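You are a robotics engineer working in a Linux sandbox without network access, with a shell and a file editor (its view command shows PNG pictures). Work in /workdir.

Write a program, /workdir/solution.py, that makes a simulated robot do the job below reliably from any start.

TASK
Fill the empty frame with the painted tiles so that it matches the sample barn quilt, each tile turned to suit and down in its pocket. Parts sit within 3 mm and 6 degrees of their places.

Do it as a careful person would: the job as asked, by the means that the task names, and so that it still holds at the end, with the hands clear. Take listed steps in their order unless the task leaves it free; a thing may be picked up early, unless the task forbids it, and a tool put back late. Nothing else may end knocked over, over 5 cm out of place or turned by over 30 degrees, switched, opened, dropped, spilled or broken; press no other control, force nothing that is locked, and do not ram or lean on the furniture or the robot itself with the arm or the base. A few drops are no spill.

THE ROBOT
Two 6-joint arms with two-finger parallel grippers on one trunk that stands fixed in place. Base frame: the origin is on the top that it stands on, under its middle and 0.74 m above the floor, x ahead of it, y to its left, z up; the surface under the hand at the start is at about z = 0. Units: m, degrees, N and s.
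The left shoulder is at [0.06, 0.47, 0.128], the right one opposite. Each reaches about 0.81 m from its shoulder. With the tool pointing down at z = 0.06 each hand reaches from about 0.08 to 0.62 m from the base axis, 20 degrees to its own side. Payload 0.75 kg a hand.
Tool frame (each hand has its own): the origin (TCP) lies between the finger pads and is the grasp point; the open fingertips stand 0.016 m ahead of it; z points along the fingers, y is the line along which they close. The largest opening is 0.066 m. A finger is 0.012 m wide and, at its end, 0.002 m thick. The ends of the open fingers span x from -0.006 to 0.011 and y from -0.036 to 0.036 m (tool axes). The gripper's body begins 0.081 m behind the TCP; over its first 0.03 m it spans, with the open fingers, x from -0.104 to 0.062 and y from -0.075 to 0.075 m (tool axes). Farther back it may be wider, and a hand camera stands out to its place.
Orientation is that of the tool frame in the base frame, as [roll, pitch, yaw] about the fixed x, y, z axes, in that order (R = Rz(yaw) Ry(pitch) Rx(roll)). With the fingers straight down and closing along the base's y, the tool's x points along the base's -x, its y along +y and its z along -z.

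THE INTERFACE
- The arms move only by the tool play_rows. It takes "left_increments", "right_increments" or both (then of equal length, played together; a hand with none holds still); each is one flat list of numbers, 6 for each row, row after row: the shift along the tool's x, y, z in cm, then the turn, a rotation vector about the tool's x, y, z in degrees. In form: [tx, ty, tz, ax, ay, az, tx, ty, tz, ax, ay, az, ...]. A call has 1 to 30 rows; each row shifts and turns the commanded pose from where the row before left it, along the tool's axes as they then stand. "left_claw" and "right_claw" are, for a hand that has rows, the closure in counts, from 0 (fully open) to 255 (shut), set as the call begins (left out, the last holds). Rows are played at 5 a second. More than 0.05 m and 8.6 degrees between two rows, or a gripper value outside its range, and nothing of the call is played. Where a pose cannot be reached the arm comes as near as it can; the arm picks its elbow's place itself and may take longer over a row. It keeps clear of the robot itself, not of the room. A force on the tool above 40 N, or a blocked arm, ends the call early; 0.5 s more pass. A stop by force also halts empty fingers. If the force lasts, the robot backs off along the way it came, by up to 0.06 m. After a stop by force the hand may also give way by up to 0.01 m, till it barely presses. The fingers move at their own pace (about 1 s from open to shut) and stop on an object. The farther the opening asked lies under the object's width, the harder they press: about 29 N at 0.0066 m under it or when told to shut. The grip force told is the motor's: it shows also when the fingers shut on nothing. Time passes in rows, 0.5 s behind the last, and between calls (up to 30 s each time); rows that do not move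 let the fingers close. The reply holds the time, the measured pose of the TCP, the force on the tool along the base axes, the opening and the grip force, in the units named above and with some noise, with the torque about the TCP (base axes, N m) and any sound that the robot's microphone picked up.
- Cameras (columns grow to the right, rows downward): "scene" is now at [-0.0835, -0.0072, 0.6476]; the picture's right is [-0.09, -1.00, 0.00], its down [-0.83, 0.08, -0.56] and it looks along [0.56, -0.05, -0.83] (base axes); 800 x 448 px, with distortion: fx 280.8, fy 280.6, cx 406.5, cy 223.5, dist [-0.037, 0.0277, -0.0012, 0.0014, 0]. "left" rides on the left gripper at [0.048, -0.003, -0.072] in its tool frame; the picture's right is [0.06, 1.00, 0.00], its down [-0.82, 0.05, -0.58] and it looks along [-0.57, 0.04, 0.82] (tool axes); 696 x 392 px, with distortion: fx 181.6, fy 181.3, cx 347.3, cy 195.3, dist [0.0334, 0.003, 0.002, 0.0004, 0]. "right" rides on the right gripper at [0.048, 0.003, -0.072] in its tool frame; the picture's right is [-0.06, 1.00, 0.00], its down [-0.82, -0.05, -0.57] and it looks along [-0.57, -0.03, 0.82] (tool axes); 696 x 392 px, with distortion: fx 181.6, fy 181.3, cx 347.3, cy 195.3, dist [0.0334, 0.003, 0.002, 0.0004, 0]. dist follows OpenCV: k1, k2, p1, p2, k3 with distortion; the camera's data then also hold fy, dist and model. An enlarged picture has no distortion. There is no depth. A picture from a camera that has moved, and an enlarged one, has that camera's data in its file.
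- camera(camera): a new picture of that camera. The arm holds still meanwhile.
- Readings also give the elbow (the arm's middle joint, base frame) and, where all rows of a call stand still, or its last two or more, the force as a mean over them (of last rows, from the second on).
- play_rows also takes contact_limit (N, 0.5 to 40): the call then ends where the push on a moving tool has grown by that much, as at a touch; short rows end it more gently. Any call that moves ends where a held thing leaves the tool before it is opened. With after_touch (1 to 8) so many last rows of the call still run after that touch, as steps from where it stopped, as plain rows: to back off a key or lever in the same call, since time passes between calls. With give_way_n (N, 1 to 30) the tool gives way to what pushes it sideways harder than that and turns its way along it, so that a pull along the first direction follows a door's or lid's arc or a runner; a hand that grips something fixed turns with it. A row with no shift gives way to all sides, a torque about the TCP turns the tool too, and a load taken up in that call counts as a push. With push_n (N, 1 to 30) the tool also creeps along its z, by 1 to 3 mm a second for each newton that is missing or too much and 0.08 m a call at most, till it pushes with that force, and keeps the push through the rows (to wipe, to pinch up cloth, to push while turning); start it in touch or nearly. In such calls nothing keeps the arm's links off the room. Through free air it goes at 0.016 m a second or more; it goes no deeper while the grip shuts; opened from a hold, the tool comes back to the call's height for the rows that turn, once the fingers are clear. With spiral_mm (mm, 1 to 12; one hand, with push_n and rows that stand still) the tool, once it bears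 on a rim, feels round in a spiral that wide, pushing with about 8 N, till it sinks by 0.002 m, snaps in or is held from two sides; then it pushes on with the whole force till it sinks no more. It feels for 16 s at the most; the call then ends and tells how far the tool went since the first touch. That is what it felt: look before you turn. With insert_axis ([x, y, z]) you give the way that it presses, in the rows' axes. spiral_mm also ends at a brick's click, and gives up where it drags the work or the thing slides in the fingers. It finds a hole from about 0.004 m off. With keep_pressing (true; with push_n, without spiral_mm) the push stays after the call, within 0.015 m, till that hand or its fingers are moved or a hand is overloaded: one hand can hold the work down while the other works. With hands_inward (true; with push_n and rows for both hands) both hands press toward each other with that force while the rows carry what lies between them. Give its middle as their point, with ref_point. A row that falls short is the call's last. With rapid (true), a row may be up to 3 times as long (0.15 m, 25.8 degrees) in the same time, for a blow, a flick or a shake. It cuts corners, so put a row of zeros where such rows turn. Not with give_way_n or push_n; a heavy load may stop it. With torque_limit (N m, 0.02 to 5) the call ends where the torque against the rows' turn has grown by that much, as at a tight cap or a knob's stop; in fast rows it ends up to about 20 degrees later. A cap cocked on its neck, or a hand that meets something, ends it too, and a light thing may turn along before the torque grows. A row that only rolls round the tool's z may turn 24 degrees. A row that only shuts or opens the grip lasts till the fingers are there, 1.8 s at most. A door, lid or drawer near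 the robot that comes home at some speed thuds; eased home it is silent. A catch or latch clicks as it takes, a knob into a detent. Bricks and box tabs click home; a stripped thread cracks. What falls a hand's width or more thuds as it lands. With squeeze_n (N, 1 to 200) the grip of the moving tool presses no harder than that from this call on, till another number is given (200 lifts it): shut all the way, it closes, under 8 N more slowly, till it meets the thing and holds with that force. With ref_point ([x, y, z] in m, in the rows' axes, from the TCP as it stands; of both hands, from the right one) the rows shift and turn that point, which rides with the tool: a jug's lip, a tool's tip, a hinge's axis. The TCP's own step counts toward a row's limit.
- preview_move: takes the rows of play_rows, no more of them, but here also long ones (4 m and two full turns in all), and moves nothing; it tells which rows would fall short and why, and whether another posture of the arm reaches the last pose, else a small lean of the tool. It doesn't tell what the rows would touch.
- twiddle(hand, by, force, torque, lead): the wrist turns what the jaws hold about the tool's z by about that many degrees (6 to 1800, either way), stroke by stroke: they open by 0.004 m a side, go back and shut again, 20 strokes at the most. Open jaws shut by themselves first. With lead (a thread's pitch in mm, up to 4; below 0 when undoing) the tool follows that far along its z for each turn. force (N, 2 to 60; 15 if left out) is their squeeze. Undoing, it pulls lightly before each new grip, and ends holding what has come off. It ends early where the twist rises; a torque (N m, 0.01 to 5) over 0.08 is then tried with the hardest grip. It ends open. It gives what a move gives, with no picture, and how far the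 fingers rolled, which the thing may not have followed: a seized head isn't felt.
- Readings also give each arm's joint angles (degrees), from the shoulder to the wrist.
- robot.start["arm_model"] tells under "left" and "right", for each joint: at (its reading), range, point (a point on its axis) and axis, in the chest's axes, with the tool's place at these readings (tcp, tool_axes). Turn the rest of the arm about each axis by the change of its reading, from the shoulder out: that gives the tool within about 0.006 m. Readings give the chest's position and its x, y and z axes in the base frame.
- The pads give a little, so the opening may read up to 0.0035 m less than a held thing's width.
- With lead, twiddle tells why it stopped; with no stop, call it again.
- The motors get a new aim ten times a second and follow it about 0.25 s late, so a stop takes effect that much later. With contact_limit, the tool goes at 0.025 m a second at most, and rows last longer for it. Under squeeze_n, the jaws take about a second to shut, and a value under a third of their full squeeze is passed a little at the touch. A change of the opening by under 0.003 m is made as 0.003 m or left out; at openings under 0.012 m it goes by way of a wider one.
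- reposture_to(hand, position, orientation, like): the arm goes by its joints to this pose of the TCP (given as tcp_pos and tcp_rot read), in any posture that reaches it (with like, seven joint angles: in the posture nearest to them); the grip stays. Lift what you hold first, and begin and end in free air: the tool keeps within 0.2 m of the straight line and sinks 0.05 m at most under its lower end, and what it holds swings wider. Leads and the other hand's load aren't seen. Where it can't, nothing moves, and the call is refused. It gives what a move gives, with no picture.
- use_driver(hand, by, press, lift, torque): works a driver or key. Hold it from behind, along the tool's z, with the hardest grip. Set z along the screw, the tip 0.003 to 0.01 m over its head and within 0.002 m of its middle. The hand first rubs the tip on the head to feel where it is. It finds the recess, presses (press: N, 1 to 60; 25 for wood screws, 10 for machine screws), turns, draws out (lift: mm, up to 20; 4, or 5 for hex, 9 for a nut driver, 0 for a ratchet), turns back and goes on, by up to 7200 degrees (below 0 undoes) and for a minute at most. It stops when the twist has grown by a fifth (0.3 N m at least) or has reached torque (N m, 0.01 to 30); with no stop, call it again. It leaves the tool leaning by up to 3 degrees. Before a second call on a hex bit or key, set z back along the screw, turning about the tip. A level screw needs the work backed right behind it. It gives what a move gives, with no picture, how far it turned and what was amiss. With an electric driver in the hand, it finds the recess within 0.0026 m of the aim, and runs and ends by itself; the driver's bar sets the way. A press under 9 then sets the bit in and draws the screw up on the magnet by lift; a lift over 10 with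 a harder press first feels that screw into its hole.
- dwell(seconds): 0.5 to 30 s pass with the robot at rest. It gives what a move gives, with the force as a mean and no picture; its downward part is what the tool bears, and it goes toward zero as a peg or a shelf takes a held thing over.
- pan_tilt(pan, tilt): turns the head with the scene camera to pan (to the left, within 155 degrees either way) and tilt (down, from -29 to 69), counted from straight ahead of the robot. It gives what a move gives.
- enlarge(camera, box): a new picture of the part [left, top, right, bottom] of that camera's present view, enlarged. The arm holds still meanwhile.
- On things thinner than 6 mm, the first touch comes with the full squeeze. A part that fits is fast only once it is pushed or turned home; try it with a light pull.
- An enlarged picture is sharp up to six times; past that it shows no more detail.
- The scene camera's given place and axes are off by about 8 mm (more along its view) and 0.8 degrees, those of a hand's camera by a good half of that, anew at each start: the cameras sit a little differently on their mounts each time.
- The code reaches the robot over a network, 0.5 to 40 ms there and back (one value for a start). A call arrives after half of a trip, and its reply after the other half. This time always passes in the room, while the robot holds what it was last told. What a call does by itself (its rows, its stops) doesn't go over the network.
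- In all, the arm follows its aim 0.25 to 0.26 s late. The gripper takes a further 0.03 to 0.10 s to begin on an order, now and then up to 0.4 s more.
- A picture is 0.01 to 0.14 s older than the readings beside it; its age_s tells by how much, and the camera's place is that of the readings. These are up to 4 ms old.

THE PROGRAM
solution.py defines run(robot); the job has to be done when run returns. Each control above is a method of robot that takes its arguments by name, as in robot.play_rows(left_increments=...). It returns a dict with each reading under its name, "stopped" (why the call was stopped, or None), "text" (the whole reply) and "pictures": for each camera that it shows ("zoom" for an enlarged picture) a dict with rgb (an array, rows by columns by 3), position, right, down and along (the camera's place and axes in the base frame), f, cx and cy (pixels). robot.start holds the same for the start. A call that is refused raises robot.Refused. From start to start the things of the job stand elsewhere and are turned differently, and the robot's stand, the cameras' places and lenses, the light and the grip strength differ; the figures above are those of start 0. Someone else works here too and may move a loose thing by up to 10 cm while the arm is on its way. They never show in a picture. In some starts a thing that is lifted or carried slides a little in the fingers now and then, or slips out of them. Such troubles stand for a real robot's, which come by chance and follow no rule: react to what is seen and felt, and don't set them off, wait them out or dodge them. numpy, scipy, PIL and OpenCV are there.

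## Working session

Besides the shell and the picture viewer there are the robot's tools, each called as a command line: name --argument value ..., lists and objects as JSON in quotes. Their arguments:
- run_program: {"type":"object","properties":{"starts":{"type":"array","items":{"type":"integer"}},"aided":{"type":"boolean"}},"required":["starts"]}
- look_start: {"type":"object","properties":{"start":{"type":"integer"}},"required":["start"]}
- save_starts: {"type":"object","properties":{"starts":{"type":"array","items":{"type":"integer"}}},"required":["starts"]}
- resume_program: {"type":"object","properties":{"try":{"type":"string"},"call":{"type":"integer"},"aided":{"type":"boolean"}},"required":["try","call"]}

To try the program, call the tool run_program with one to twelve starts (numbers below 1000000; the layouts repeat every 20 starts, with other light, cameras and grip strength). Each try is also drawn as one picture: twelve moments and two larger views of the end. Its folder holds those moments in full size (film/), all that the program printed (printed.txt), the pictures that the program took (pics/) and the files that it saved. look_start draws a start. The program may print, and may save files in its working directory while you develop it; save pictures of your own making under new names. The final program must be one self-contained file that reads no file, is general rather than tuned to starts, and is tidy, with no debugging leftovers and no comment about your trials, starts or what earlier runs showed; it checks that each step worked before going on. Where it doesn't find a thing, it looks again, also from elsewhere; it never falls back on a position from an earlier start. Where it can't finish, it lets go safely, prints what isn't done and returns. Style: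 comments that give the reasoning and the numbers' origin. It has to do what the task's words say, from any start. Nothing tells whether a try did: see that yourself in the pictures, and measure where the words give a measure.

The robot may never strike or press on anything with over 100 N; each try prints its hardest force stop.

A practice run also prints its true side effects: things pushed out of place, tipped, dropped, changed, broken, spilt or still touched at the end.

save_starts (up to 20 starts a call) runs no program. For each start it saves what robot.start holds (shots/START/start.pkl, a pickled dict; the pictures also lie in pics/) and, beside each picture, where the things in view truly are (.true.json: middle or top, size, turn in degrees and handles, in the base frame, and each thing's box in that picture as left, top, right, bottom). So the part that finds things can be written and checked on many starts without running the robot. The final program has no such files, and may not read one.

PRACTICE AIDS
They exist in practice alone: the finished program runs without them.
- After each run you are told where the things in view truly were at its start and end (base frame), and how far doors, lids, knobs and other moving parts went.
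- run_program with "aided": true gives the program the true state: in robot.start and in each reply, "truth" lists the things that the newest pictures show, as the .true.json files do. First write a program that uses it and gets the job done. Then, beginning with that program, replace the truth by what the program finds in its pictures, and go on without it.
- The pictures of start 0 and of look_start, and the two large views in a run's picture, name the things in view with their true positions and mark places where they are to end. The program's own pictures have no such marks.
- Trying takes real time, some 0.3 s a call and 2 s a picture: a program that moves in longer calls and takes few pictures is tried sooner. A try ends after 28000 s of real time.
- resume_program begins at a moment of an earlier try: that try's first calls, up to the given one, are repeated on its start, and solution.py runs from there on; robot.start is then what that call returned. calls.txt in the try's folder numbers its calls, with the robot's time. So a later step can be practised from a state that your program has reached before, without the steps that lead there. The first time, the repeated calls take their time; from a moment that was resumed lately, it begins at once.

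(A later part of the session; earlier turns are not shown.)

run_program --starts '[3,21,22,24,25,26,28,31]'

```text
start 3: the program ran to its end; ended at 966 s after 479 calls; force stops 0; side effects: none; picture: runs/012_start3/film.png
truly, at the start (base frame, m): pink and yellow tile middle [0.443, 0.206, 0.018], turned -78.0 degrees; pink and yellow tile middle [0.498, -0.006, 0.018], turned 15.0 degrees; pink and yellow tile middle [0.468, -0.194, 0.018], turned 167.0 degrees; pink and yellow tile middle [0.377, 0.183, 0.018], turned 172.0 degrees; teal and cream tile middle [0.353, 0.341, 0.015], turned 36.0 degrees; teal and cream tile middle [0.27, 0.169, 0.018], turned -162.0 degrees; teal and cream tile middle [0.196, -0.299, 0.018], turned -51.0 degrees; teal and cream tile middle [0.37, -0.307, 0.018], turned 13.0 degrees; blue and cream tile middle [0.375, -0.231, 0.018], turned -96.0 degrees; blue and cream tile middle [0.177, 0.173, 0.014], turned 99.0 degrees; blue and cream tile middle [0.5, -0.462, 0.018], turned 152.0 degrees; blue and cream tile middle [0.31, 0.065, 0.018], turned 96.0 degrees; red and cream tile middle [0.426, 0.333, 0.016], turned -118.0 degrees; red and cream tile middle [0.309, -0.218, 0.018], turned 135.0 degrees; red and cream tile middle [0.516, -0.274, 0.017], turned 157.0 degrees; red and cream tile middle [0.511, -0.358, 0.018], turned 42.0 degrees
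truly, at the end (base frame, m): pink and yellow tile middle [0.298, -0.051, 0.024], turned 180.0 degrees; pink and yellow tile middle [0.297, -0.095, 0.024], turned -90.0 degrees; pink and yellow tile middle [0.341, -0.095, 0.024], turned 0.0 degrees; pink and yellow tile middle [0.342, -0.051, 0.024], turned 90.0 degrees; teal and cream tile middle [0.341, -0.007, 0.024], turned 90.0 degrees; teal and cream tile middle [0.253, -0.051, 0.024], turned 180.0 degrees; teal and cream tile middle [0.296, -0.139, 0.024], turned -90.0 degrees; teal and cream tile middle [0.385, -0.095, 0.024], turned 0.0 degrees; blue and cream tile middle [0.386, -0.051, 0.024], turned -90.0 degrees; blue and cream tile middle [0.253, -0.094, 0.024], turned 90.0 degrees; blue and cream tile middle [0.341, -0.139, 0.024], turned 180.0 degrees; blue and cream tile middle [0.298, -0.007, 0.024], turned 0.0 degrees; red and cream tile middle [0.386, -0.007, 0.024], turned 180.0 degrees; red and cream tile middle [0.385, -0.139, 0.024], turned 90.0 degrees; red and cream tile middle [0.254, -0.007, 0.024], turned -90.0 degrees; red and cream tile middle [0.253, -0.139, 0.024], turned 0.0 degrees
72 Looking again: the tile does not go into its pocket
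125 Looking again: the tile does not go into its pocket
479 The quilt is complete.
calls 479 real 2782 cpu 50 INSERT 18 TRY 26 SETDOWN 3 INSPECT 0 survey 4

start 21: the program ran to its end; ended at 683 s after 338 calls; force stops 0; side effects: none; picture: runs/012_start21/film.png
truly, at the start (base frame, m): pink and yellow tile middle [0.473, 0.168, 0.018], turned 172.0 degrees; pink and yellow tile middle [0.32, 0.362, 0.018], turned -89.0 degrees; pink and yellow tile middle [0.455, -0.117, 0.018], turned -43.0 degrees; pink and yellow tile middle [0.476, 0.075, 0.018], turned 160.0 degrees; teal and cream tile middle [0.483, 0.385, 0.018], turned -92.0 degrees; teal and cream tile middle [0.487, 0.28, 0.018], turned -176.0 degrees; teal and cream tile middle [0.485, -0.306, 0.018], turned 170.0 degrees; teal and cream tile middle [0.344, -0.166, 0.018], turned 119.0 degrees; blue and cream tile middle [0.244, -0.296, 0.018], turned -134.0 degrees; blue and cream tile middle [0.223, 0.199, 0.018], turned 73.0 degrees; blue and cream tile middle [0.453, -0.219, 0.018], turned 161.0 degrees; blue and cream tile middle [0.329, 0.431, 0.017], turned -118.0 degrees; red and cream tile middle [0.257, 0.333, 0.018], turned 91.0 degrees; red and cream tile middle [0.369, -0.356, 0.018], turned -105.0 degrees; red and cream tile middle [0.243, -0.165, 0.018], turned 29.0 degrees; red and cream tile middle [0.502, -0.379, 0.017], turned 61.0 degrees
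truly, at the end (base frame, m): pink and yellow tile middle [0.293, 0.006, 0.024], turned -90.0 degrees; pink and yellow tile middle [0.293, 0.049, 0.024], turned 180.0 degrees; pink and yellow tile middle [0.337, 0.006, 0.024], turned 0.0 degrees; pink and yellow tile middle [0.337, 0.05, 0.024], turned 90.0 degrees; teal and cream tile middle [0.381, 0.006, 0.024], turned 0.0 degrees; teal and cream tile middle [0.338, 0.094, 0.024], turned 90.0 degrees; teal and cream tile middle [0.292, -0.038, 0.024], turned -90.0 degrees; teal and cream tile middle [0.249, 0.05, 0.024], turned 180.0 degrees; blue and cream tile middle [0.337, -0.038, 0.024], turned 180.0 degrees; blue and cream tile middle [0.294, 0.094, 0.024], turned 0.0 degrees; blue and cream tile middle [0.248, 0.007, 0.024], turned 90.0 degrees; blue and cream tile middle [0.381, 0.049, 0.024], turned -90.0 degrees; red and cream tile middle [0.381, 0.094, 0.024], turned 180.0 degrees; red and cream tile middle [0.381, -0.038, 0.024], turned 90.0 degrees; red and cream tile middle [0.249, 0.094, 0.024], turned -90.0 degrees; red and cream tile middle [0.248, -0.038, 0.024], turned 0.0 degrees
272 Looking again: the tile does not lie flat in its pocket
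338 The quilt is complete.
calls 338 real 2029 cpu 36 INSERT 16 TRY 16 SETDOWN 0 INSPECT 1 survey 3

start 22: the program ran to its end; ended at 688 s after 344 calls; force stops 0; side effects: none; picture: runs/012_start22/film.png
truly, at the start (base frame, m): pink and yellow tile middle [0.433, 0.322, 0.018], turned -76.0 degrees; pink and yellow tile middle [0.497, 0.275, 0.018], turned -116.0 degrees; pink and yellow tile middle [0.203, -0.335, 0.018], turned 86.0 degrees; pink and yellow tile middle [0.44, 0.074, 0.018], turned -62.0 degrees; teal and cream tile middle [0.375, 0.177, 0.018], turned 85.0 degrees; teal and cream tile middle [0.453, 0.177, 0.018], turned -19.0 degrees; teal and cream tile middle [0.41, -0.243, 0.018], turned 147.0 degrees; teal and cream tile middle [0.331, -0.438, 0.018], turned 47.0 degrees; blue and cream tile middle [0.355, -0.358, 0.018], turned 41.0 degrees; blue and cream tile middle [0.258, 0.257, 0.018], turned 65.0 degrees; blue and cream tile middle [0.47, -0.466, 0.018], turned -50.0 degrees; blue and cream tile middle [0.244, 0.117, 0.018], turned 61.0 degrees; red and cream tile middle [0.523, 0.157, 0.015], turned 155.0 degrees; red and cream tile middle [0.336, -0.224, 0.018], turned 106.0 degrees; red and cream tile middle [0.473, -0.138, 0.018], turned 81.0 degrees; red and cream tile middle [0.466, -0.314, 0.018], turned -174.0 degrees
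truly, at the end (base frame, m): pink and yellow tile middle [0.339, -0.051, 0.024], turned 90.0 degrees; pink and yellow tile middle [0.295, -0.052, 0.024], turned 180.0 degrees; pink and yellow tile middle [0.339, -0.095, 0.024], turned 0.0 degrees; pink and yellow tile middle [0.295, -0.096, 0.024], turned -90.0 degrees; teal and cream tile middle [0.25, -0.051, 0.024], turned 180.0 degrees; teal and cream tile middle [0.339, -0.008, 0.024], turned 90.0 degrees; teal and cream tile middle [0.294, -0.139, 0.024], turned -90.0 degrees; teal and cream tile middle [0.383, -0.096, 0.024], turned 0.0 degrees; blue and cream tile middle [0.383, -0.052, 0.024], turned -90.0 degrees; blue and cream tile middle [0.251, -0.095, 0.024], turned 90.0 degrees; blue and cream tile middle [0.339, -0.139, 0.024], turned 180.0 degrees; blue and cream tile middle [0.295, -0.007, 0.024], turned 0.0 degrees; red and cream tile middle [0.383, -0.007, 0.024], turned 180.0 degrees; red and cream tile middle [0.25, -0.14, 0.024], turned 0.0 degrees; red and cream tile middle [0.383, -0.14, 0.024], turned 90.0 degrees; red and cream tile middle [0.251, -0.007, 0.024], turned -90.0 degrees
53 Looking again: the blue tile is not where it was
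344 The quilt is complete.
calls 344 real 2109 cpu 36 INSERT 16 TRY 16 SETDOWN 0 INSPECT 0 survey 3

start 24: the program ran to its end; ended at 669 s after 341 calls; force stops 0; side effects: none; picture: runs/012_start24/film.png
truly, at the start (base frame, m): pink and yellow tile middle [0.27, 0.359, 0.018], turned 141.0 degrees; pink and yellow tile middle [0.3, 0.278, 0.018], turned 130.0 degrees; pink and yellow tile middle [0.307, -0.282, 0.018], turned -142.0 degrees; pink and yellow tile middle [0.459, 0.123, 0.018], turned -81.0 degrees; teal and cream tile middle [0.469, 0.326, 0.018], turned 134.0 degrees; teal and cream tile middle [0.385, 0.336, 0.018], turned 59.0 degrees; teal and cream tile middle [0.497, -0.388, 0.018], turned -113.0 degrees; teal and cream tile middle [0.443, -0.307, 0.018], turned -98.0 degrees; blue and cream tile middle [0.461, -0.114, 0.018], turned -125.0 degrees; blue and cream tile middle [0.507, 0.239, 0.018], turned 142.0 degrees; blue and cream tile middle [0.331, -0.203, 0.018], turned 173.0 degrees; blue and cream tile middle [0.222, 0.171, 0.018], turned 86.0 degrees; red and cream tile middle [0.479, 0.033, 0.018], turned 32.0 degrees; red and cream tile middle [0.21, -0.192, 0.018], turned 133.0 degrees; red and cream tile middle [0.413, -0.38, 0.018], turned 108.0 degrees; red and cream tile middle [0.233, -0.363, 0.018], turned 140.0 degrees
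truly, at the end (base frame, m): pink and yellow tile middle [0.338, -0.001, 0.024], turned 90.0 degrees; pink and yellow tile middle [0.294, -0.002, 0.024], turned 180.0 degrees; pink and yellow tile middle [0.339, -0.045, 0.024], turned 0.0 degrees; pink and yellow tile middle [0.295, -0.046, 0.024], turned -90.0 degrees; teal and cream tile middle [0.339, 0.043, 0.024], turned 90.0 degrees; teal and cream tile middle [0.25, -0.001, 0.024], turned 180.0 degrees; teal and cream tile middle [0.294, -0.089, 0.024], turned -90.0 degrees; teal and cream tile middle [0.383, -0.046, 0.024], turned 0.0 degrees; blue and cream tile middle [0.383, -0.001, 0.024], turned -90.0 degrees; blue and cream tile middle [0.251, -0.045, 0.024], turned 90.0 degrees; blue and cream tile middle [0.339, -0.089, 0.024], turned 180.0 degrees; blue and cream tile middle [0.295, 0.043, 0.024], turned 0.0 degrees; red and cream tile middle [0.251, 0.043, 0.024], turned -90.0 degrees; red and cream tile middle [0.383, 0.043, 0.024], turned 180.0 degrees; red and cream tile middle [0.25, -0.09, 0.024], turned 0.0 degrees; red and cream tile middle [0.382, -0.089, 0.024], turned 90.0 degrees
176 Looking again: the blue tile is not where it was
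341 The quilt is complete.
calls 341 real 1947 cpu 37 INSERT 16 TRY 18 SETDOWN 0 INSPECT 0 survey 3

start 25: the program ran to its end; ended at 768 s after 402 calls; force stops 0; side effects: quilt teal0 is still touched; picture: runs/012_start25/film.png
truly, at the start (base frame, m): pink and yellow tile middle [0.334, 0.321, 0.018], turned 1.0 degrees; pink and yellow tile middle [0.474, 0.137, 0.018], turned -173.0 degrees; pink and yellow tile middle [0.18, -0.177, 0.015], turned 62.0 degrees; pink and yellow tile middle [0.408, 0.38, 0.018], turned 33.0 degrees; teal and cream tile middle [0.182, 0.211, 0.016], turned -37.0 degrees; teal and cream tile middle [0.258, 0.204, 0.018], turned 56.0 degrees; teal and cream tile middle [0.328, -0.368, 0.018], turned 161.0 degrees; teal and cream tile middle [0.307, -0.234, 0.018], turned -83.0 degrees; blue and cream tile middle [0.475, 0.075, 0.018], turned -101.0 degrees; blue and cream tile middle [0.354, 0.183, 0.018], turned -107.0 degrees; blue and cream tile middle [0.371, -0.17, 0.018], turned 30.0 degrees; blue and cream tile middle [0.177, 0.315, 0.015], turned -38.0 degrees; red and cream tile middle [0.508, 0.286, 0.018], turned 46.0 degrees; red and cream tile middle [0.442, -0.203, 0.018], turned 58.0 degrees; red and cream tile middle [0.185, -0.314, 0.016], turned -82.0 degrees; red and cream tile middle [0.263, -0.341, 0.018], turned -19.0 degrees
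truly, at the end (base frame, m): pink and yellow tile middle [0.339, 0.046, 0.024], turned 90.0 degrees; pink and yellow tile middle [0.295, 0.001, 0.024], turned -90.0 degrees; pink and yellow tile middle [0.339, 0.001, 0.024], turned 0.0 degrees; pink and yellow tile middle [0.295, 0.046, 0.024], turned -180.0 degrees; teal and cream tile middle [0.143, 0.003, 0.083], turned 180.0 degrees; teal and cream tile middle [0.339, 0.09, 0.024], turned 90.0 degrees; teal and cream tile middle [0.383, 0.002, 0.024], turned 0.0 degrees; teal and cream tile middle [0.295, -0.042, 0.024], turned -90.0 degrees; blue and cream tile middle [0.475, 0.074, 0.018], turned -101.0 degrees; blue and cream tile middle [0.383, 0.046, 0.024], turned -90.0 degrees; blue and cream tile middle [0.34, -0.042, 0.024], turned -180.0 degrees; blue and cream tile middle [0.295, 0.09, 0.024], turned 0.0 degrees; red and cream tile middle [0.383, 0.09, 0.024], turned -180.0 degrees; red and cream tile middle [0.442, -0.204, 0.018], turned 58.0 degrees; red and cream tile middle [0.384, -0.042, 0.024], turned 90.0 degrees; red and cream tile middle [0.251, 0.09, 0.024], turned -90.0 degrees
147 Looking again: the right arm stopped: stopped in row 13 (right hand): the arm was blocked; the commanded pose is now the measured one
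380 Looking again: the tile does not sit in the fingers
381 Looking again: the left arm stopped: out of reach
384 Looking again: the left arm stopped: out of reach
387 Looking again: the left arm stopped: out of reach
390 Looking again: the left arm stopped: out of reach
393 Looking again: the left arm stopped: out of reach
396 Looking again: the left arm stopped: out of reach
399 Looking again: the left arm stopped: out of reach
402 Stopped: the left arm stopped: out of reach
402 Not done: pockets (row, column) [(3, 1), (3, 2), (3, 3)].
calls 402 real 2388 cpu 33 INSERT 14 TRY 19 SETDOWN 8 INSPECT 0 survey 2

start 26: the program ran to its end; ended at 788 s after 395 calls; force stops 0; side effects: none; picture: runs/012_start26/film.png
truly, at the start (base frame, m): pink and yellow tile middle [0.467, 0.037, 0.018], turned 174.0 degrees; pink and yellow tile middle [0.326, 0.333, 0.016], turned 35.0 degrees; pink and yellow tile middle [0.493, -0.035, 0.018], turned -13.0 degrees; pink and yellow tile middle [0.51, 0.336, 0.015], turned 128.0 degrees; teal and cream tile middle [0.196, 0.088, 0.018], turned 98.0 degrees; teal and cream tile middle [0.317, 0.239, 0.018], turned 145.0 degrees; teal and cream tile middle [0.327, -0.243, 0.018], turned 165.0 degrees; teal and cream tile middle [0.285, -0.353, 0.018], turned 78.0 degrees; blue and cream tile middle [0.187, -0.239, 0.017], turned -68.0 degrees; blue and cream tile middle [0.391, 0.178, 0.018], turned 172.0 degrees; blue and cream tile middle [0.489, -0.35, 0.018], turned -77.0 degrees; blue and cream tile middle [0.394, 0.3, 0.018], turned -32.0 degrees; red and cream tile middle [0.489, 0.152, 0.018], turned 52.0 degrees; red and cream tile middle [0.499, -0.249, 0.018], turned 16.0 degrees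; red and cream tile middle [0.456, -0.119, 0.018], turned 94.0 degrees; red and cream tile middle [0.489, -0.416, 0.018], turned 143.0 degrees
truly, at the end (base frame, m): pink and yellow tile middle [0.339, -0.052, 0.024], turned 90.0 degrees; pink and yellow tile middle [0.295, -0.097, 0.024], turned -90.0 degrees; pink and yellow tile middle [0.339, -0.097, 0.024], turned 0.0 degrees; pink and yellow tile middle [0.295, -0.053, 0.024], turned -180.0 degrees; teal and cream tile middle [0.25, -0.053, 0.024], turned -180.0 degrees; teal and cream tile middle [0.338, -0.008, 0.024], turned 90.0 degrees; teal and cream tile middle [0.295, -0.14, 0.024], turned -90.0 degrees; teal and cream tile middle [0.382, -0.096, 0.024], turned 0.0 degrees; blue and cream tile middle [0.339, -0.141, 0.024], turned -180.0 degrees; blue and cream tile middle [0.25, -0.097, 0.024], turned 90.0 degrees; blue and cream tile middle [0.382, -0.052, 0.024], turned -90.0 degrees; blue and cream tile middle [0.294, -0.008, 0.024], turned 0.0 degrees; red and cream tile middle [0.25, -0.008, 0.024], turned -90.0 degrees; red and cream tile middle [0.25, -0.14, 0.024], turned 0.0 degrees; red and cream tile middle [0.382, -0.008, 0.024], turned -180.0 degrees; red and cream tile middle [0.382, -0.14, 0.024], turned 90.0 degrees
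186 Looking again: the tile does not go into its pocket
200 Looking again: the pink tile is not where it was
395 The quilt is complete.
calls 395 real 2339 cpu 46 INSERT 17 TRY 20 SETDOWN 1 INSPECT 0 survey 4

start 28: the program ran to its end; ended at 774 s after 377 calls; force stops 0; side effects: none; picture: runs/012_start28/film.png
truly, at the start (base frame, m): pink and yellow tile middle [0.437, 0.336, 0.015], turned 173.0 degrees; pink and yellow tile middle [0.176, 0.146, 0.015], turned -68.0 degrees; pink and yellow tile middle [0.344, -0.426, 0.018], turned 178.0 degrees; pink and yellow tile middle [0.49, 0.116, 0.018], turned -11.0 degrees; teal and cream tile middle [0.264, 0.2, 0.018], turned 111.0 degrees; teal and cream tile middle [0.509, 0.269, 0.018], turned -112.0 degrees; teal and cream tile middle [0.225, -0.317, 0.018], turned -119.0 degrees; teal and cream tile middle [0.33, -0.235, 0.018], turned -131.0 degrees; blue and cream tile middle [0.479, -0.124, 0.018], turned 171.0 degrees; blue and cream tile middle [0.36, 0.083, 0.018], turned -11.0 degrees; blue and cream tile middle [0.468, -0.001, 0.018], turned 71.0 degrees; blue and cream tile middle [0.323, 0.337, 0.015], turned 1.0 degrees; red and cream tile middle [0.286, 0.132, 0.018], turned 82.0 degrees; red and cream tile middle [0.499, -0.445, 0.018], turned 39.0 degrees; red and cream tile middle [0.3, -0.32, 0.018], turned 3.0 degrees; red and cream tile middle [0.282, -0.452, 0.018], turned 168.0 degrees
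truly, at the end (base frame, m): pink and yellow tile middle [0.34, -0.05, 0.024], turned 90.0 degrees; pink and yellow tile middle [0.295, -0.049, 0.024], turned 180.0 degrees; pink and yellow tile middle [0.339, -0.094, 0.024], turned 0.0 degrees; pink and yellow tile middle [0.296, -0.094, 0.024], turned -90.0 degrees; teal and cream tile middle [0.339, -0.005, 0.024], turned 90.0 degrees; teal and cream tile middle [0.251, -0.05, 0.024], turned 180.0 degrees; teal and cream tile middle [0.383, -0.093, 0.024], turned 0.0 degrees; teal and cream tile middle [0.295, -0.137, 0.024], turned -90.0 degrees; blue and cream tile middle [0.383, -0.049, 0.024], turned -90.0 degrees; blue and cream tile middle [0.252, -0.093, 0.024], turned 90.0 degrees; blue and cream tile middle [0.339, -0.137, 0.024], turned 180.0 degrees; blue and cream tile middle [0.295, -0.006, 0.024], turned 0.0 degrees; red and cream tile middle [0.251, -0.005, 0.024], turned -90.0 degrees; red and cream tile middle [0.251, -0.137, 0.024], turned 0.0 degrees; red and cream tile middle [0.383, -0.137, 0.024], turned 90.0 degrees; red and cream tile middle [0.383, -0.006, 0.024], turned 180.0 degrees
196 Looking again: the left arm would meet a joint's limit
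307 Looking again: the left arm stopped: stopped in row 15 (left hand): the held thing left the tool; the commanded pose is now the measured one
377 The quilt is complete.
calls 377 real 2261 cpu 47 INSERT 17 TRY 17 SETDOWN 0 INSPECT 0 survey 4

start 31: the program ran to its end; ended at 668 s after 342 calls; force stops 0; side effects: none; picture: runs/012_start31/film.png
truly, at the start (base frame, m): pink and yellow tile middle [0.504, 0.281, 0.018], turned 31.0 degrees; pink and yellow tile middle [0.492, 0.014, 0.018], turned -78.0 degrees; pink and yellow tile middle [0.479, 0.082, 0.018], turned 30.0 degrees; pink and yellow tile middle [0.364, 0.101, 0.018], turned 138.0 degrees; teal and cream tile middle [0.177, -0.152, 0.014], turned 100.0 degrees; teal and cream tile middle [0.385, 0.245, 0.018], turned -56.0 degrees; teal and cream tile middle [0.227, -0.245, 0.018], turned -44.0 degrees; teal and cream tile middle [0.313, -0.434, 0.018], turned -125.0 degrees; blue and cream tile middle [0.505, -0.415, 0.018], turned 28.0 degrees; blue and cream tile middle [0.47, -0.12, 0.018], turned 106.0 degrees; blue and cream tile middle [0.302, -0.316, 0.018], turned -177.0 degrees; blue and cream tile middle [0.229, 0.154, 0.018], turned 78.0 degrees; red and cream tile middle [0.336, 0.176, 0.018], turned -53.0 degrees; red and cream tile middle [0.416, -0.436, 0.018], turned -166.0 degrees; red and cream tile middle [0.351, -0.234, 0.018], turned 168.0 degrees; red and cream tile middle [0.232, -0.402, 0.018], turned -26.0 degrees
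truly, at the end (base frame, m): pink and yellow tile middle [0.338, -0.053, 0.024], turned 90.0 degrees; pink and yellow tile middle [0.294, -0.096, 0.024], turned -90.0 degrees; pink and yellow tile middle [0.338, -0.097, 0.024], turned 0.0 degrees; pink and yellow tile middle [0.294, -0.053, 0.024], turned 180.0 degrees; teal and cream tile middle [0.382, -0.097, 0.024], turned 0.0 degrees; teal and cream tile middle [0.338, -0.009, 0.024], turned 90.0 degrees; teal and cream tile middle [0.293, -0.141, 0.024], turned -90.0 degrees; teal and cream tile middle [0.249, -0.053, 0.024], turned 180.0 degrees; blue and cream tile middle [0.382, -0.053, 0.024], turned -90.0 degrees; blue and cream tile middle [0.338, -0.141, 0.024], turned 180.0 degrees; blue and cream tile middle [0.25, -0.096, 0.024], turned 90.0 degrees; blue and cream tile middle [0.294, -0.009, 0.024], turned 0.0 degrees; red and cream tile middle [0.25, -0.008, 0.024], turned -90.0 degrees; red and cream tile middle [0.382, -0.009, 0.024], turned 180.0 degrees; red and cream tile middle [0.25, -0.141, 0.024], turned 0.0 degrees; red and cream tile middle [0.382, -0.14, 0.024], turned 90.0 degrees
342 The quilt is complete.
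calls 342 real 2063 cpu 30 INSERT 16 TRY 17 SETDOWN 0 INSPECT 0 survey 2
```

```bash
cd /workdir && awk '$1>=132 && $1<=165' runs/012_start25/trace.txt | cut -c1-190; echo ......; awk '$1>=300' runs/012_start25/trace.txt | grep -v "^[0-9]*     tile\|frame" | grep "PICK\|SETDOWN\|INSERT\|TRY\|PRINT\|RESULT" | cut -c1-200; echo ....; awk '$1>=366' runs/012_start25/trace.txt | cut -c1-190 | head -40
```

```text
132     tile 1.0 66 [-0.2 -0.1  0.3  0.   0.2  0. ] z 26.6
133   move l [326. 322.  21.] err [-0.6  0.2 -0.1  0.3  0.1 -0. ] el 125 F [0.7, 0.4, 2.7] gap 55.8 fine 1
134   claw 0 39.0 25.3 [325.7 321.4  19.7]
134 INSERT (1, 1) left lean 0 yaw -89
136   move l [337.  47.  59.] err [ 0.7 -0.2  0.9  0.1 -0.2 -0.1] el 78 F [0.8, 0.3, 3.1] gap 39.0  3
137     tile 1.0 54 [ 0.  -0.8  1.1 -0.1 -0.3 -0.1] z 67.0
137   held [-0.3  0.1 -7.2] change [-1.   0.1 -1.  -0.3 -0.1  0.1] 
137   frame l 0.75 63 [-0.1 -0.  -0.2  0.2 -0.  -0.1]
137 TRY (1, 1) left close x el 78 tilt 9 1
138   slide 1 gap [1.5 3.1] far [-0.1 -1.6] z [20.2 24.3 24.4 28.5] yaw 0.0 err [-0.5 -1.  -0.8] el 79 F [-0.7, 0.7, 2.0]
139   slide 1 gap [1.8 2.2] far [-0.3 -0.8] z [13.5 17.7 17.7 21.9] yaw -0.1 err [-0.3 -0.1  0. ] el 79 F [0.4, -0.5, 3.1]
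140   slide 1 gap [1.9 2.2] far [-0.4 -0.8] z [ 5.7  9.9  9.9 14.1] yaw -0.1 err [-0.2 -0.1  0.4] el 80 F [1.6, -1.4, 1.5]
141   slide 3 gap [-0.   1.3] far [ 1.2 -0.4] z [0.9 2.  2.1 3.2] yaw -0.2 err [-0.4 -1.   2.5] el 73 F [-6.5, 8.1, 2.7]
142     tile 1.0 42 [-0.  -0.  -0.1 -0.3  0.1  0. ] z 34.9
142   held [-0.3  0.1 -7.1] change [-0.  -0.   0.1  0.1 -0.3 -0. ] RESULT gap [1.  1.1] far [ 0.2 -0.1] z [0.7 1.8 2.1 3.2] yaw -0.2
143   claw 43 42.5 0.0 [336.2  47.4  27.1]
144   move l [336.  47.  55.] err [ 0.1  0.1 -0.6  0.2  0.1  0. ] el 70 F [-0.2, -1.1, -4.6] gap 42.9  2
145     tile 0.98 53 [-0.2 -0.5  0.4  0.2  1.5 -0.2] z 33.4
145 CONFIRM True
145 PICK right pink [ 181. -179.   21.] tilt 14 1 0 t 289.4
146   move l [270. 420. 240.] err [ 0.3 -0.3  1.7  0.2 -0.5 -0.2] el 108 F [2.9, -0.9, -3.0] gap 42.9  3
147 STOPPED stopped in row 13 (right hand): the arm was blocked; the commanded pose is now the measured one
147 PRINT Looking again: the right arm stopped: stopped in row 13 (right hand): the arm was blocked; the commanded pose is now the measured one
148   move r [ 256. -332.  179.] err [ 0.1  0.4  2.1  0.2 -0.3  0.1] el 122 F [-1.7, -1.1, -4.3] gap 55.8  2
150   move r [ 270. -420.  240.] err [-0.5  0.5  1.1  0.1 -0.1 -0. ] el 111 F [-3.4, -0.6, -3.9] gap 55.8  2
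151     headtile 0.89 50 [ 1.4 -1.1 -0.1 -0.6  0.3 -0.1] z 32.9
151     headtile 0.96 50 [ 1.7 -1.1 -0.1 -0.2  0.2 -0.1] z 32.9
151     headtile 0.94 51 [ 1.4 -0.4  0.  -0.1  0.1  0.1] z 33.0
151     headtile 1.0 53 [ 1.6 -0.2 -0.1  0.4  0.1  0.1] z 32.9
151     headtile 0.96 55 [ 1.5 -0.6 -0.1 -0.7  0.1 -0.3] z 32.9
151     headtile 0.96 52 [ 0.5 -1.   0.1  0.2  0.2  0.3] z 33.1
153 survey 6 10 p473,141,26/1 b170,314,22/12 p404,384,25/1 t176,210,25/13 b476,79,25/1 r270,-342,23/1 t312,-234,24/1 p181,-179,21/14 b376,-169,23/1 r445,-200,27/1
153 PICK right pink [ 181. -179.   21.] tilt 14 2 0 t 303.6
154   move r [ 182. -179.   70.] err [ 0.2  0.4  1.7  0.4 -0.3  0. ] el 124 F [2.4, 6.3, -1.4] gap 55.8  3
155     tile 1.0 66 [-2.3 -1.   2.   0.8  0.7  2.4] z 23.4
156   move r [ 177. -179.   32.] err [ 0.3  1.2 -0.7  0.  -0.1 -0.1] el 128 F [0.4, 1.3, 2.7] gap 55.8  1
157     tile 0.98 65 [ 0.2 -0.1 -0.1 -0.1 -0.4 -0.2] z 23.4
158   move r [ 181. -179.   18.] err [-0.1 -0.9 -0.  -0.4 -0.1 -0.1] el 129 F [-1.0, -0.4, 2.3] gap 55.8 fine 1
159   claw 0 39.0 25.4 [ 180.8 -179.1   17. ]
159 INSERT (1, 2) right lean 0 yaw 1
160   move r [337.   4.  59.] err [-1.3  0.5  0.2  0.2 -0.  -0.1] el 68 F [1.3, 1.1, 2.7] gap 39.0  4
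161     tile 1.0 56 [-0.8 -0.4  0.8 -0.2 -0.7 -0.1] z 66.2
161   held [-0.1 -0.3 -6.9] change [ 0.7 -0.3 -0.9  0.2 -0.7 -0. ] 
161   frame r 0.84 96 [ 0.2 -0.2 -0.1  0.  -0.1  0. ]
161 TRY (1, 2) right close y el 68 tilt 9 1
162   slide 1 gap [1.1 2.4] far [ 0.3 -0.9] z [21.5 25.7 25.8 30. ] yaw -0.0 err [-1.   0.2  0.6] el 69 F [0.4, 2.5, 2.0]
163   slide 1 gap [1.3 1.9] far [ 0.2 -0.5] z [14.4 18.5 18.6 22.7] yaw 0.1 err [-0.8 -0.2  0.9] el 69 F [-0.7, 0.2, 1.8]
164   slide 1 gap [2.2 2.9] far [-0.7 -1.5] z [ 5.8 10.  10.  14.2] yaw 0.1 err [0.1 0.8 0.5] el 70 F [0.3, 1.0, 3.4]
165   slide 3 gap [1.  0.5] far [0.  0.6] z [-0.7  0.3  0.4  1.4] yaw -0.1 err [0.7 0.2 0.8] el 61 F [-6.2, -10.2, 0.3]
......
302   held [-1.9 -0.3 -6.9] change [ 0.1 -0.  -0.2 -0.5 -2.2  0.2] RESULT gap [ 0.1 -4.5] far [1.  5.4] z [10.9 11.5 10.  10.6] yaw -0.1
304 TRY (3, 0) right close x el 65 tilt 19 1.5
311   held [-2.5 -0.3 -5.1] change [-0.6  0.   1.7  0.2  4.7  0.1] RESULT gap [ 0.2 -0.7] far [1.1 1.7] z [0.3 1.2 5.1 6. ] yaw -0.4
314 PICK left teal [176. 210.  25.] tilt 13 0 0 t 606.9
322 INSERT (3, 1) left lean 0 yaw 1
325 TRY (3, 1) left close y el 91 tilt 6 1
336   held [ -1.6  -0.1 -12.1] change [-2.9 -0.4 -2.  -1.7 20.4  0.3] RESULT gap [-4.4  0.4] far [8.  0.3] z [12.9 -0.2 13.  -0.1] yaw -0.5
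338 TRY (3, 1) left close y el 86 tilt 1 1.5
349   held [ -4.6   0.4 -13.8] change [-3.1  0.5 -1.7  2.4 13.6 -0.2] RESULT gap [-4.7  1.4] far [ 7.2 -1.6] z [12.5  4.3 15.5  7.4] yaw -1.4
351 TRY (3, 1) left close y el 96 tilt 22 1
364   held [ -7.6   0.4 -14.9] change [-3.   0.  -1.   0.1 10.4 -0.1] RESULT gap [-3.9  3.4] far [ 5.5 -2.8] z [12.1  6.3 13.9  8.1] yaw -0.5
366 TRY (3, 1) left close y el 98 tilt 36 2
380 PRINT Looking again: the tile does not sit in the fingers
380 SETDOWN
381 PRINT Looking again: the left arm stopped: out of reach
383 SETDOWN
384 PRINT Looking again: the left arm stopped: out of reach
386 SETDOWN
387 PRINT Looking again: the left arm stopped: out of reach
389 SETDOWN
390 PRINT Looking again: the left arm stopped: out of reach
392 SETDOWN
393 PRINT Looking again: the left arm stopped: out of reach
395 SETDOWN
396 PRINT Looking again: the left arm stopped: out of reach
398 SETDOWN
399 PRINT Looking again: the left arm stopped: out of reach
401 SETDOWN
402 PRINT Stopped: the left arm stopped: out of reach
402 PRINT Not done: pockets (row, column) [(3, 1), (3, 2), (3, 3)].
....
366     tile 0.89 39 [-0.1 -0.1  0.  -0.  -0.   0. ] z 60.1
366   held [ -7.6   0.4 -14.9] change [ 0.1 -0.  -0.1  0.  -0.  -0. ] 
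366   frame l 0.8 44 [ 0.3 -0.5 -0.3  0.1  0.3 -0.1]
366 TRY (3, 1) left close y el 98 tilt 36 2
367   slide 1 gap [-0.4  1.7] far [ 1.8 -0.6] z [16.5 18.3 20.5 22.3] yaw -0.3 err [-2.6  0.3 -4.8] el 103 F [-0.2, -1.5, 2.3]
368   slide 1 gap [-0.4  2.8] far [ 1.8 -1.7] z [16.4 18.4 20.8 22.8] yaw -0.4 err [-2.6 -0.9  0.2] el 103 F [-1.0, -1.0, 0.5]
369   slide 1 gap [-0.1  3.5] far [ 1.3 -2.2] z [16.8 18.8 21.5 23.5] yaw -0.1 err [-2.2 -1.4  0.5] el 103 F [0.0, -0.7, 1.0]
370   slide 1 gap [-0.5  3.8] far [ 2.1 -2.9] z [11.9 13.9 15.9 17.9] yaw -0.6 err [-2.8 -2.  -1.7] el 103 F [-1.3, 6.3, 4.0]
371   slide 1 gap [-0.6  3.8] far [ 2.2 -3. ] z [11.8 13.8 15.8 17.8] yaw -0.6 err [-2.9 -2.1 -0.1] el 103 F [0.1, 1.1, 1.1]
372   slide 1 gap [-0.6  3.8] far [ 2.2 -3. ] z [11.8 13.8 15.8 17.8] yaw -0.6 err [-2.9 -2.1 -0. ] el 103 F [0.0, -3.6, 0.5]
373   slide 1 gap [0.2 4.3] far [ 2.1 -4.1] z [10.  12.3 13.9 16.2] yaw -1.6 err [-2.4 -3.   1.8] el 103 F [-0.4, 0.8, 9.8]
374   slide 1 gap [0.3 5.1] far [ 1.8 -4.7] z [ 9.3 11.5 13.3 15.5] yaw -1.2 err [-2.2 -3.6  2.5] el 103 F [0.1, 3.8, 8.0]
375   slide 1 gap [0.4 5.1] far [ 1.8 -4.9] z [ 9.1 11.4 13.  15.3] yaw -1.5 err [-2.2 -3.7  3.2] el 103 F [-0.8, 0.6, 9.8]
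376   slide 2 gap [-2.2  4.2] far [ 4.7 -4.2] z [ 8.5 11.  12.1 14.7] yaw -1.8 err [ 1.6 -2.9  3.2] el 103 F [1.9, -3.0, 13.0]
377   slide 2 gap [-2.3  4.8] far [ 4.7 -4.7] z [ 8.5 11.1 12.3 14.9] yaw -1.7 err [ 1.5 -3.5  5.9] el 103 F [0.7, 1.1, 14.5]
378   slide 2 gap [-2.6  4.8] far [ 4.8 -4.5] z [ 8.  10.6 11.8 14.4] yaw -1.5 err [ 1.3 -3.3  5.8] el 103 F [0.0, 1.1, 14.1]
379   slide 3 gap [-7.1  5.5] far [ 9.1 -5.3] z [6.7 8.1 8.3 9.6] yaw -1.3 err [-7.8 -5.8  8.7] el 100 F [-6.1, 11.2, 16.6]
380     tile 0.0 0 [0. 0. 0. 0. 0. 0.] z 40.7
380     tile 0.0 0 [0. 0. 0. 0. 0. 0.] z 34.9
380     tile 0.0 0 [0. 0. 0. 0. 0. 0.] z 46.5
380     tile 0.0 0 [0. 0. 0. 0. 0. 0.] z 29.9
380     tile 0.0 0 [0. 0. 0. 0. 0. 0.] z 51.5
380 PRINT Looking again: the tile does not sit in the fingers
380 SETDOWN
381 PRINT Looking again: the left arm stopped: out of reach
382   move l [150.   2. 100.] err [-0.7 -1.2 -8.7  0.5 -0.1 -0. ] el 83 F [0.3, -2.5, -4.2] gap 39.0  2
383 SETDOWN
384 PRINT Looking again: the left arm stopped: out of reach
385   move l [149.   0. 100.] err [ 1.4  0.8 -9.6  0.6 -0.4 -0.3] el 83 F [0.2, -1.4, -4.4] gap 39.0  2
386 SETDOWN
387 PRINT Looking again: the left arm stopped: out of reach
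388   move l [148.   1. 100.] err [-0.3 -0.4 -7.2  0.7 -0.2 -0.4] el 82 F [-0.1, -2.6, -4.7] gap 39.0  2
389 SETDOWN
390 PRINT Looking again: the left arm stopped: out of reach
391   move l [151.   0. 100.] err [  1.4   1.4 -11.4   0.6  -0.1  -0.2] el 83 F [0.7, -1.8, -4.2] gap 39.0  2
392 SETDOWN
393 PRINT Looking again: the left arm stopped: out of reach
394   move l [150.   0. 100.] err [ 1.2  1.1 -9.2  0.9 -0.1 -0. ] el 83 F [-0.1, -1.6, -4.3] gap 39.0  2
395 SETDOWN
396 PRINT Looking again: the left arm stopped: out of reach
```

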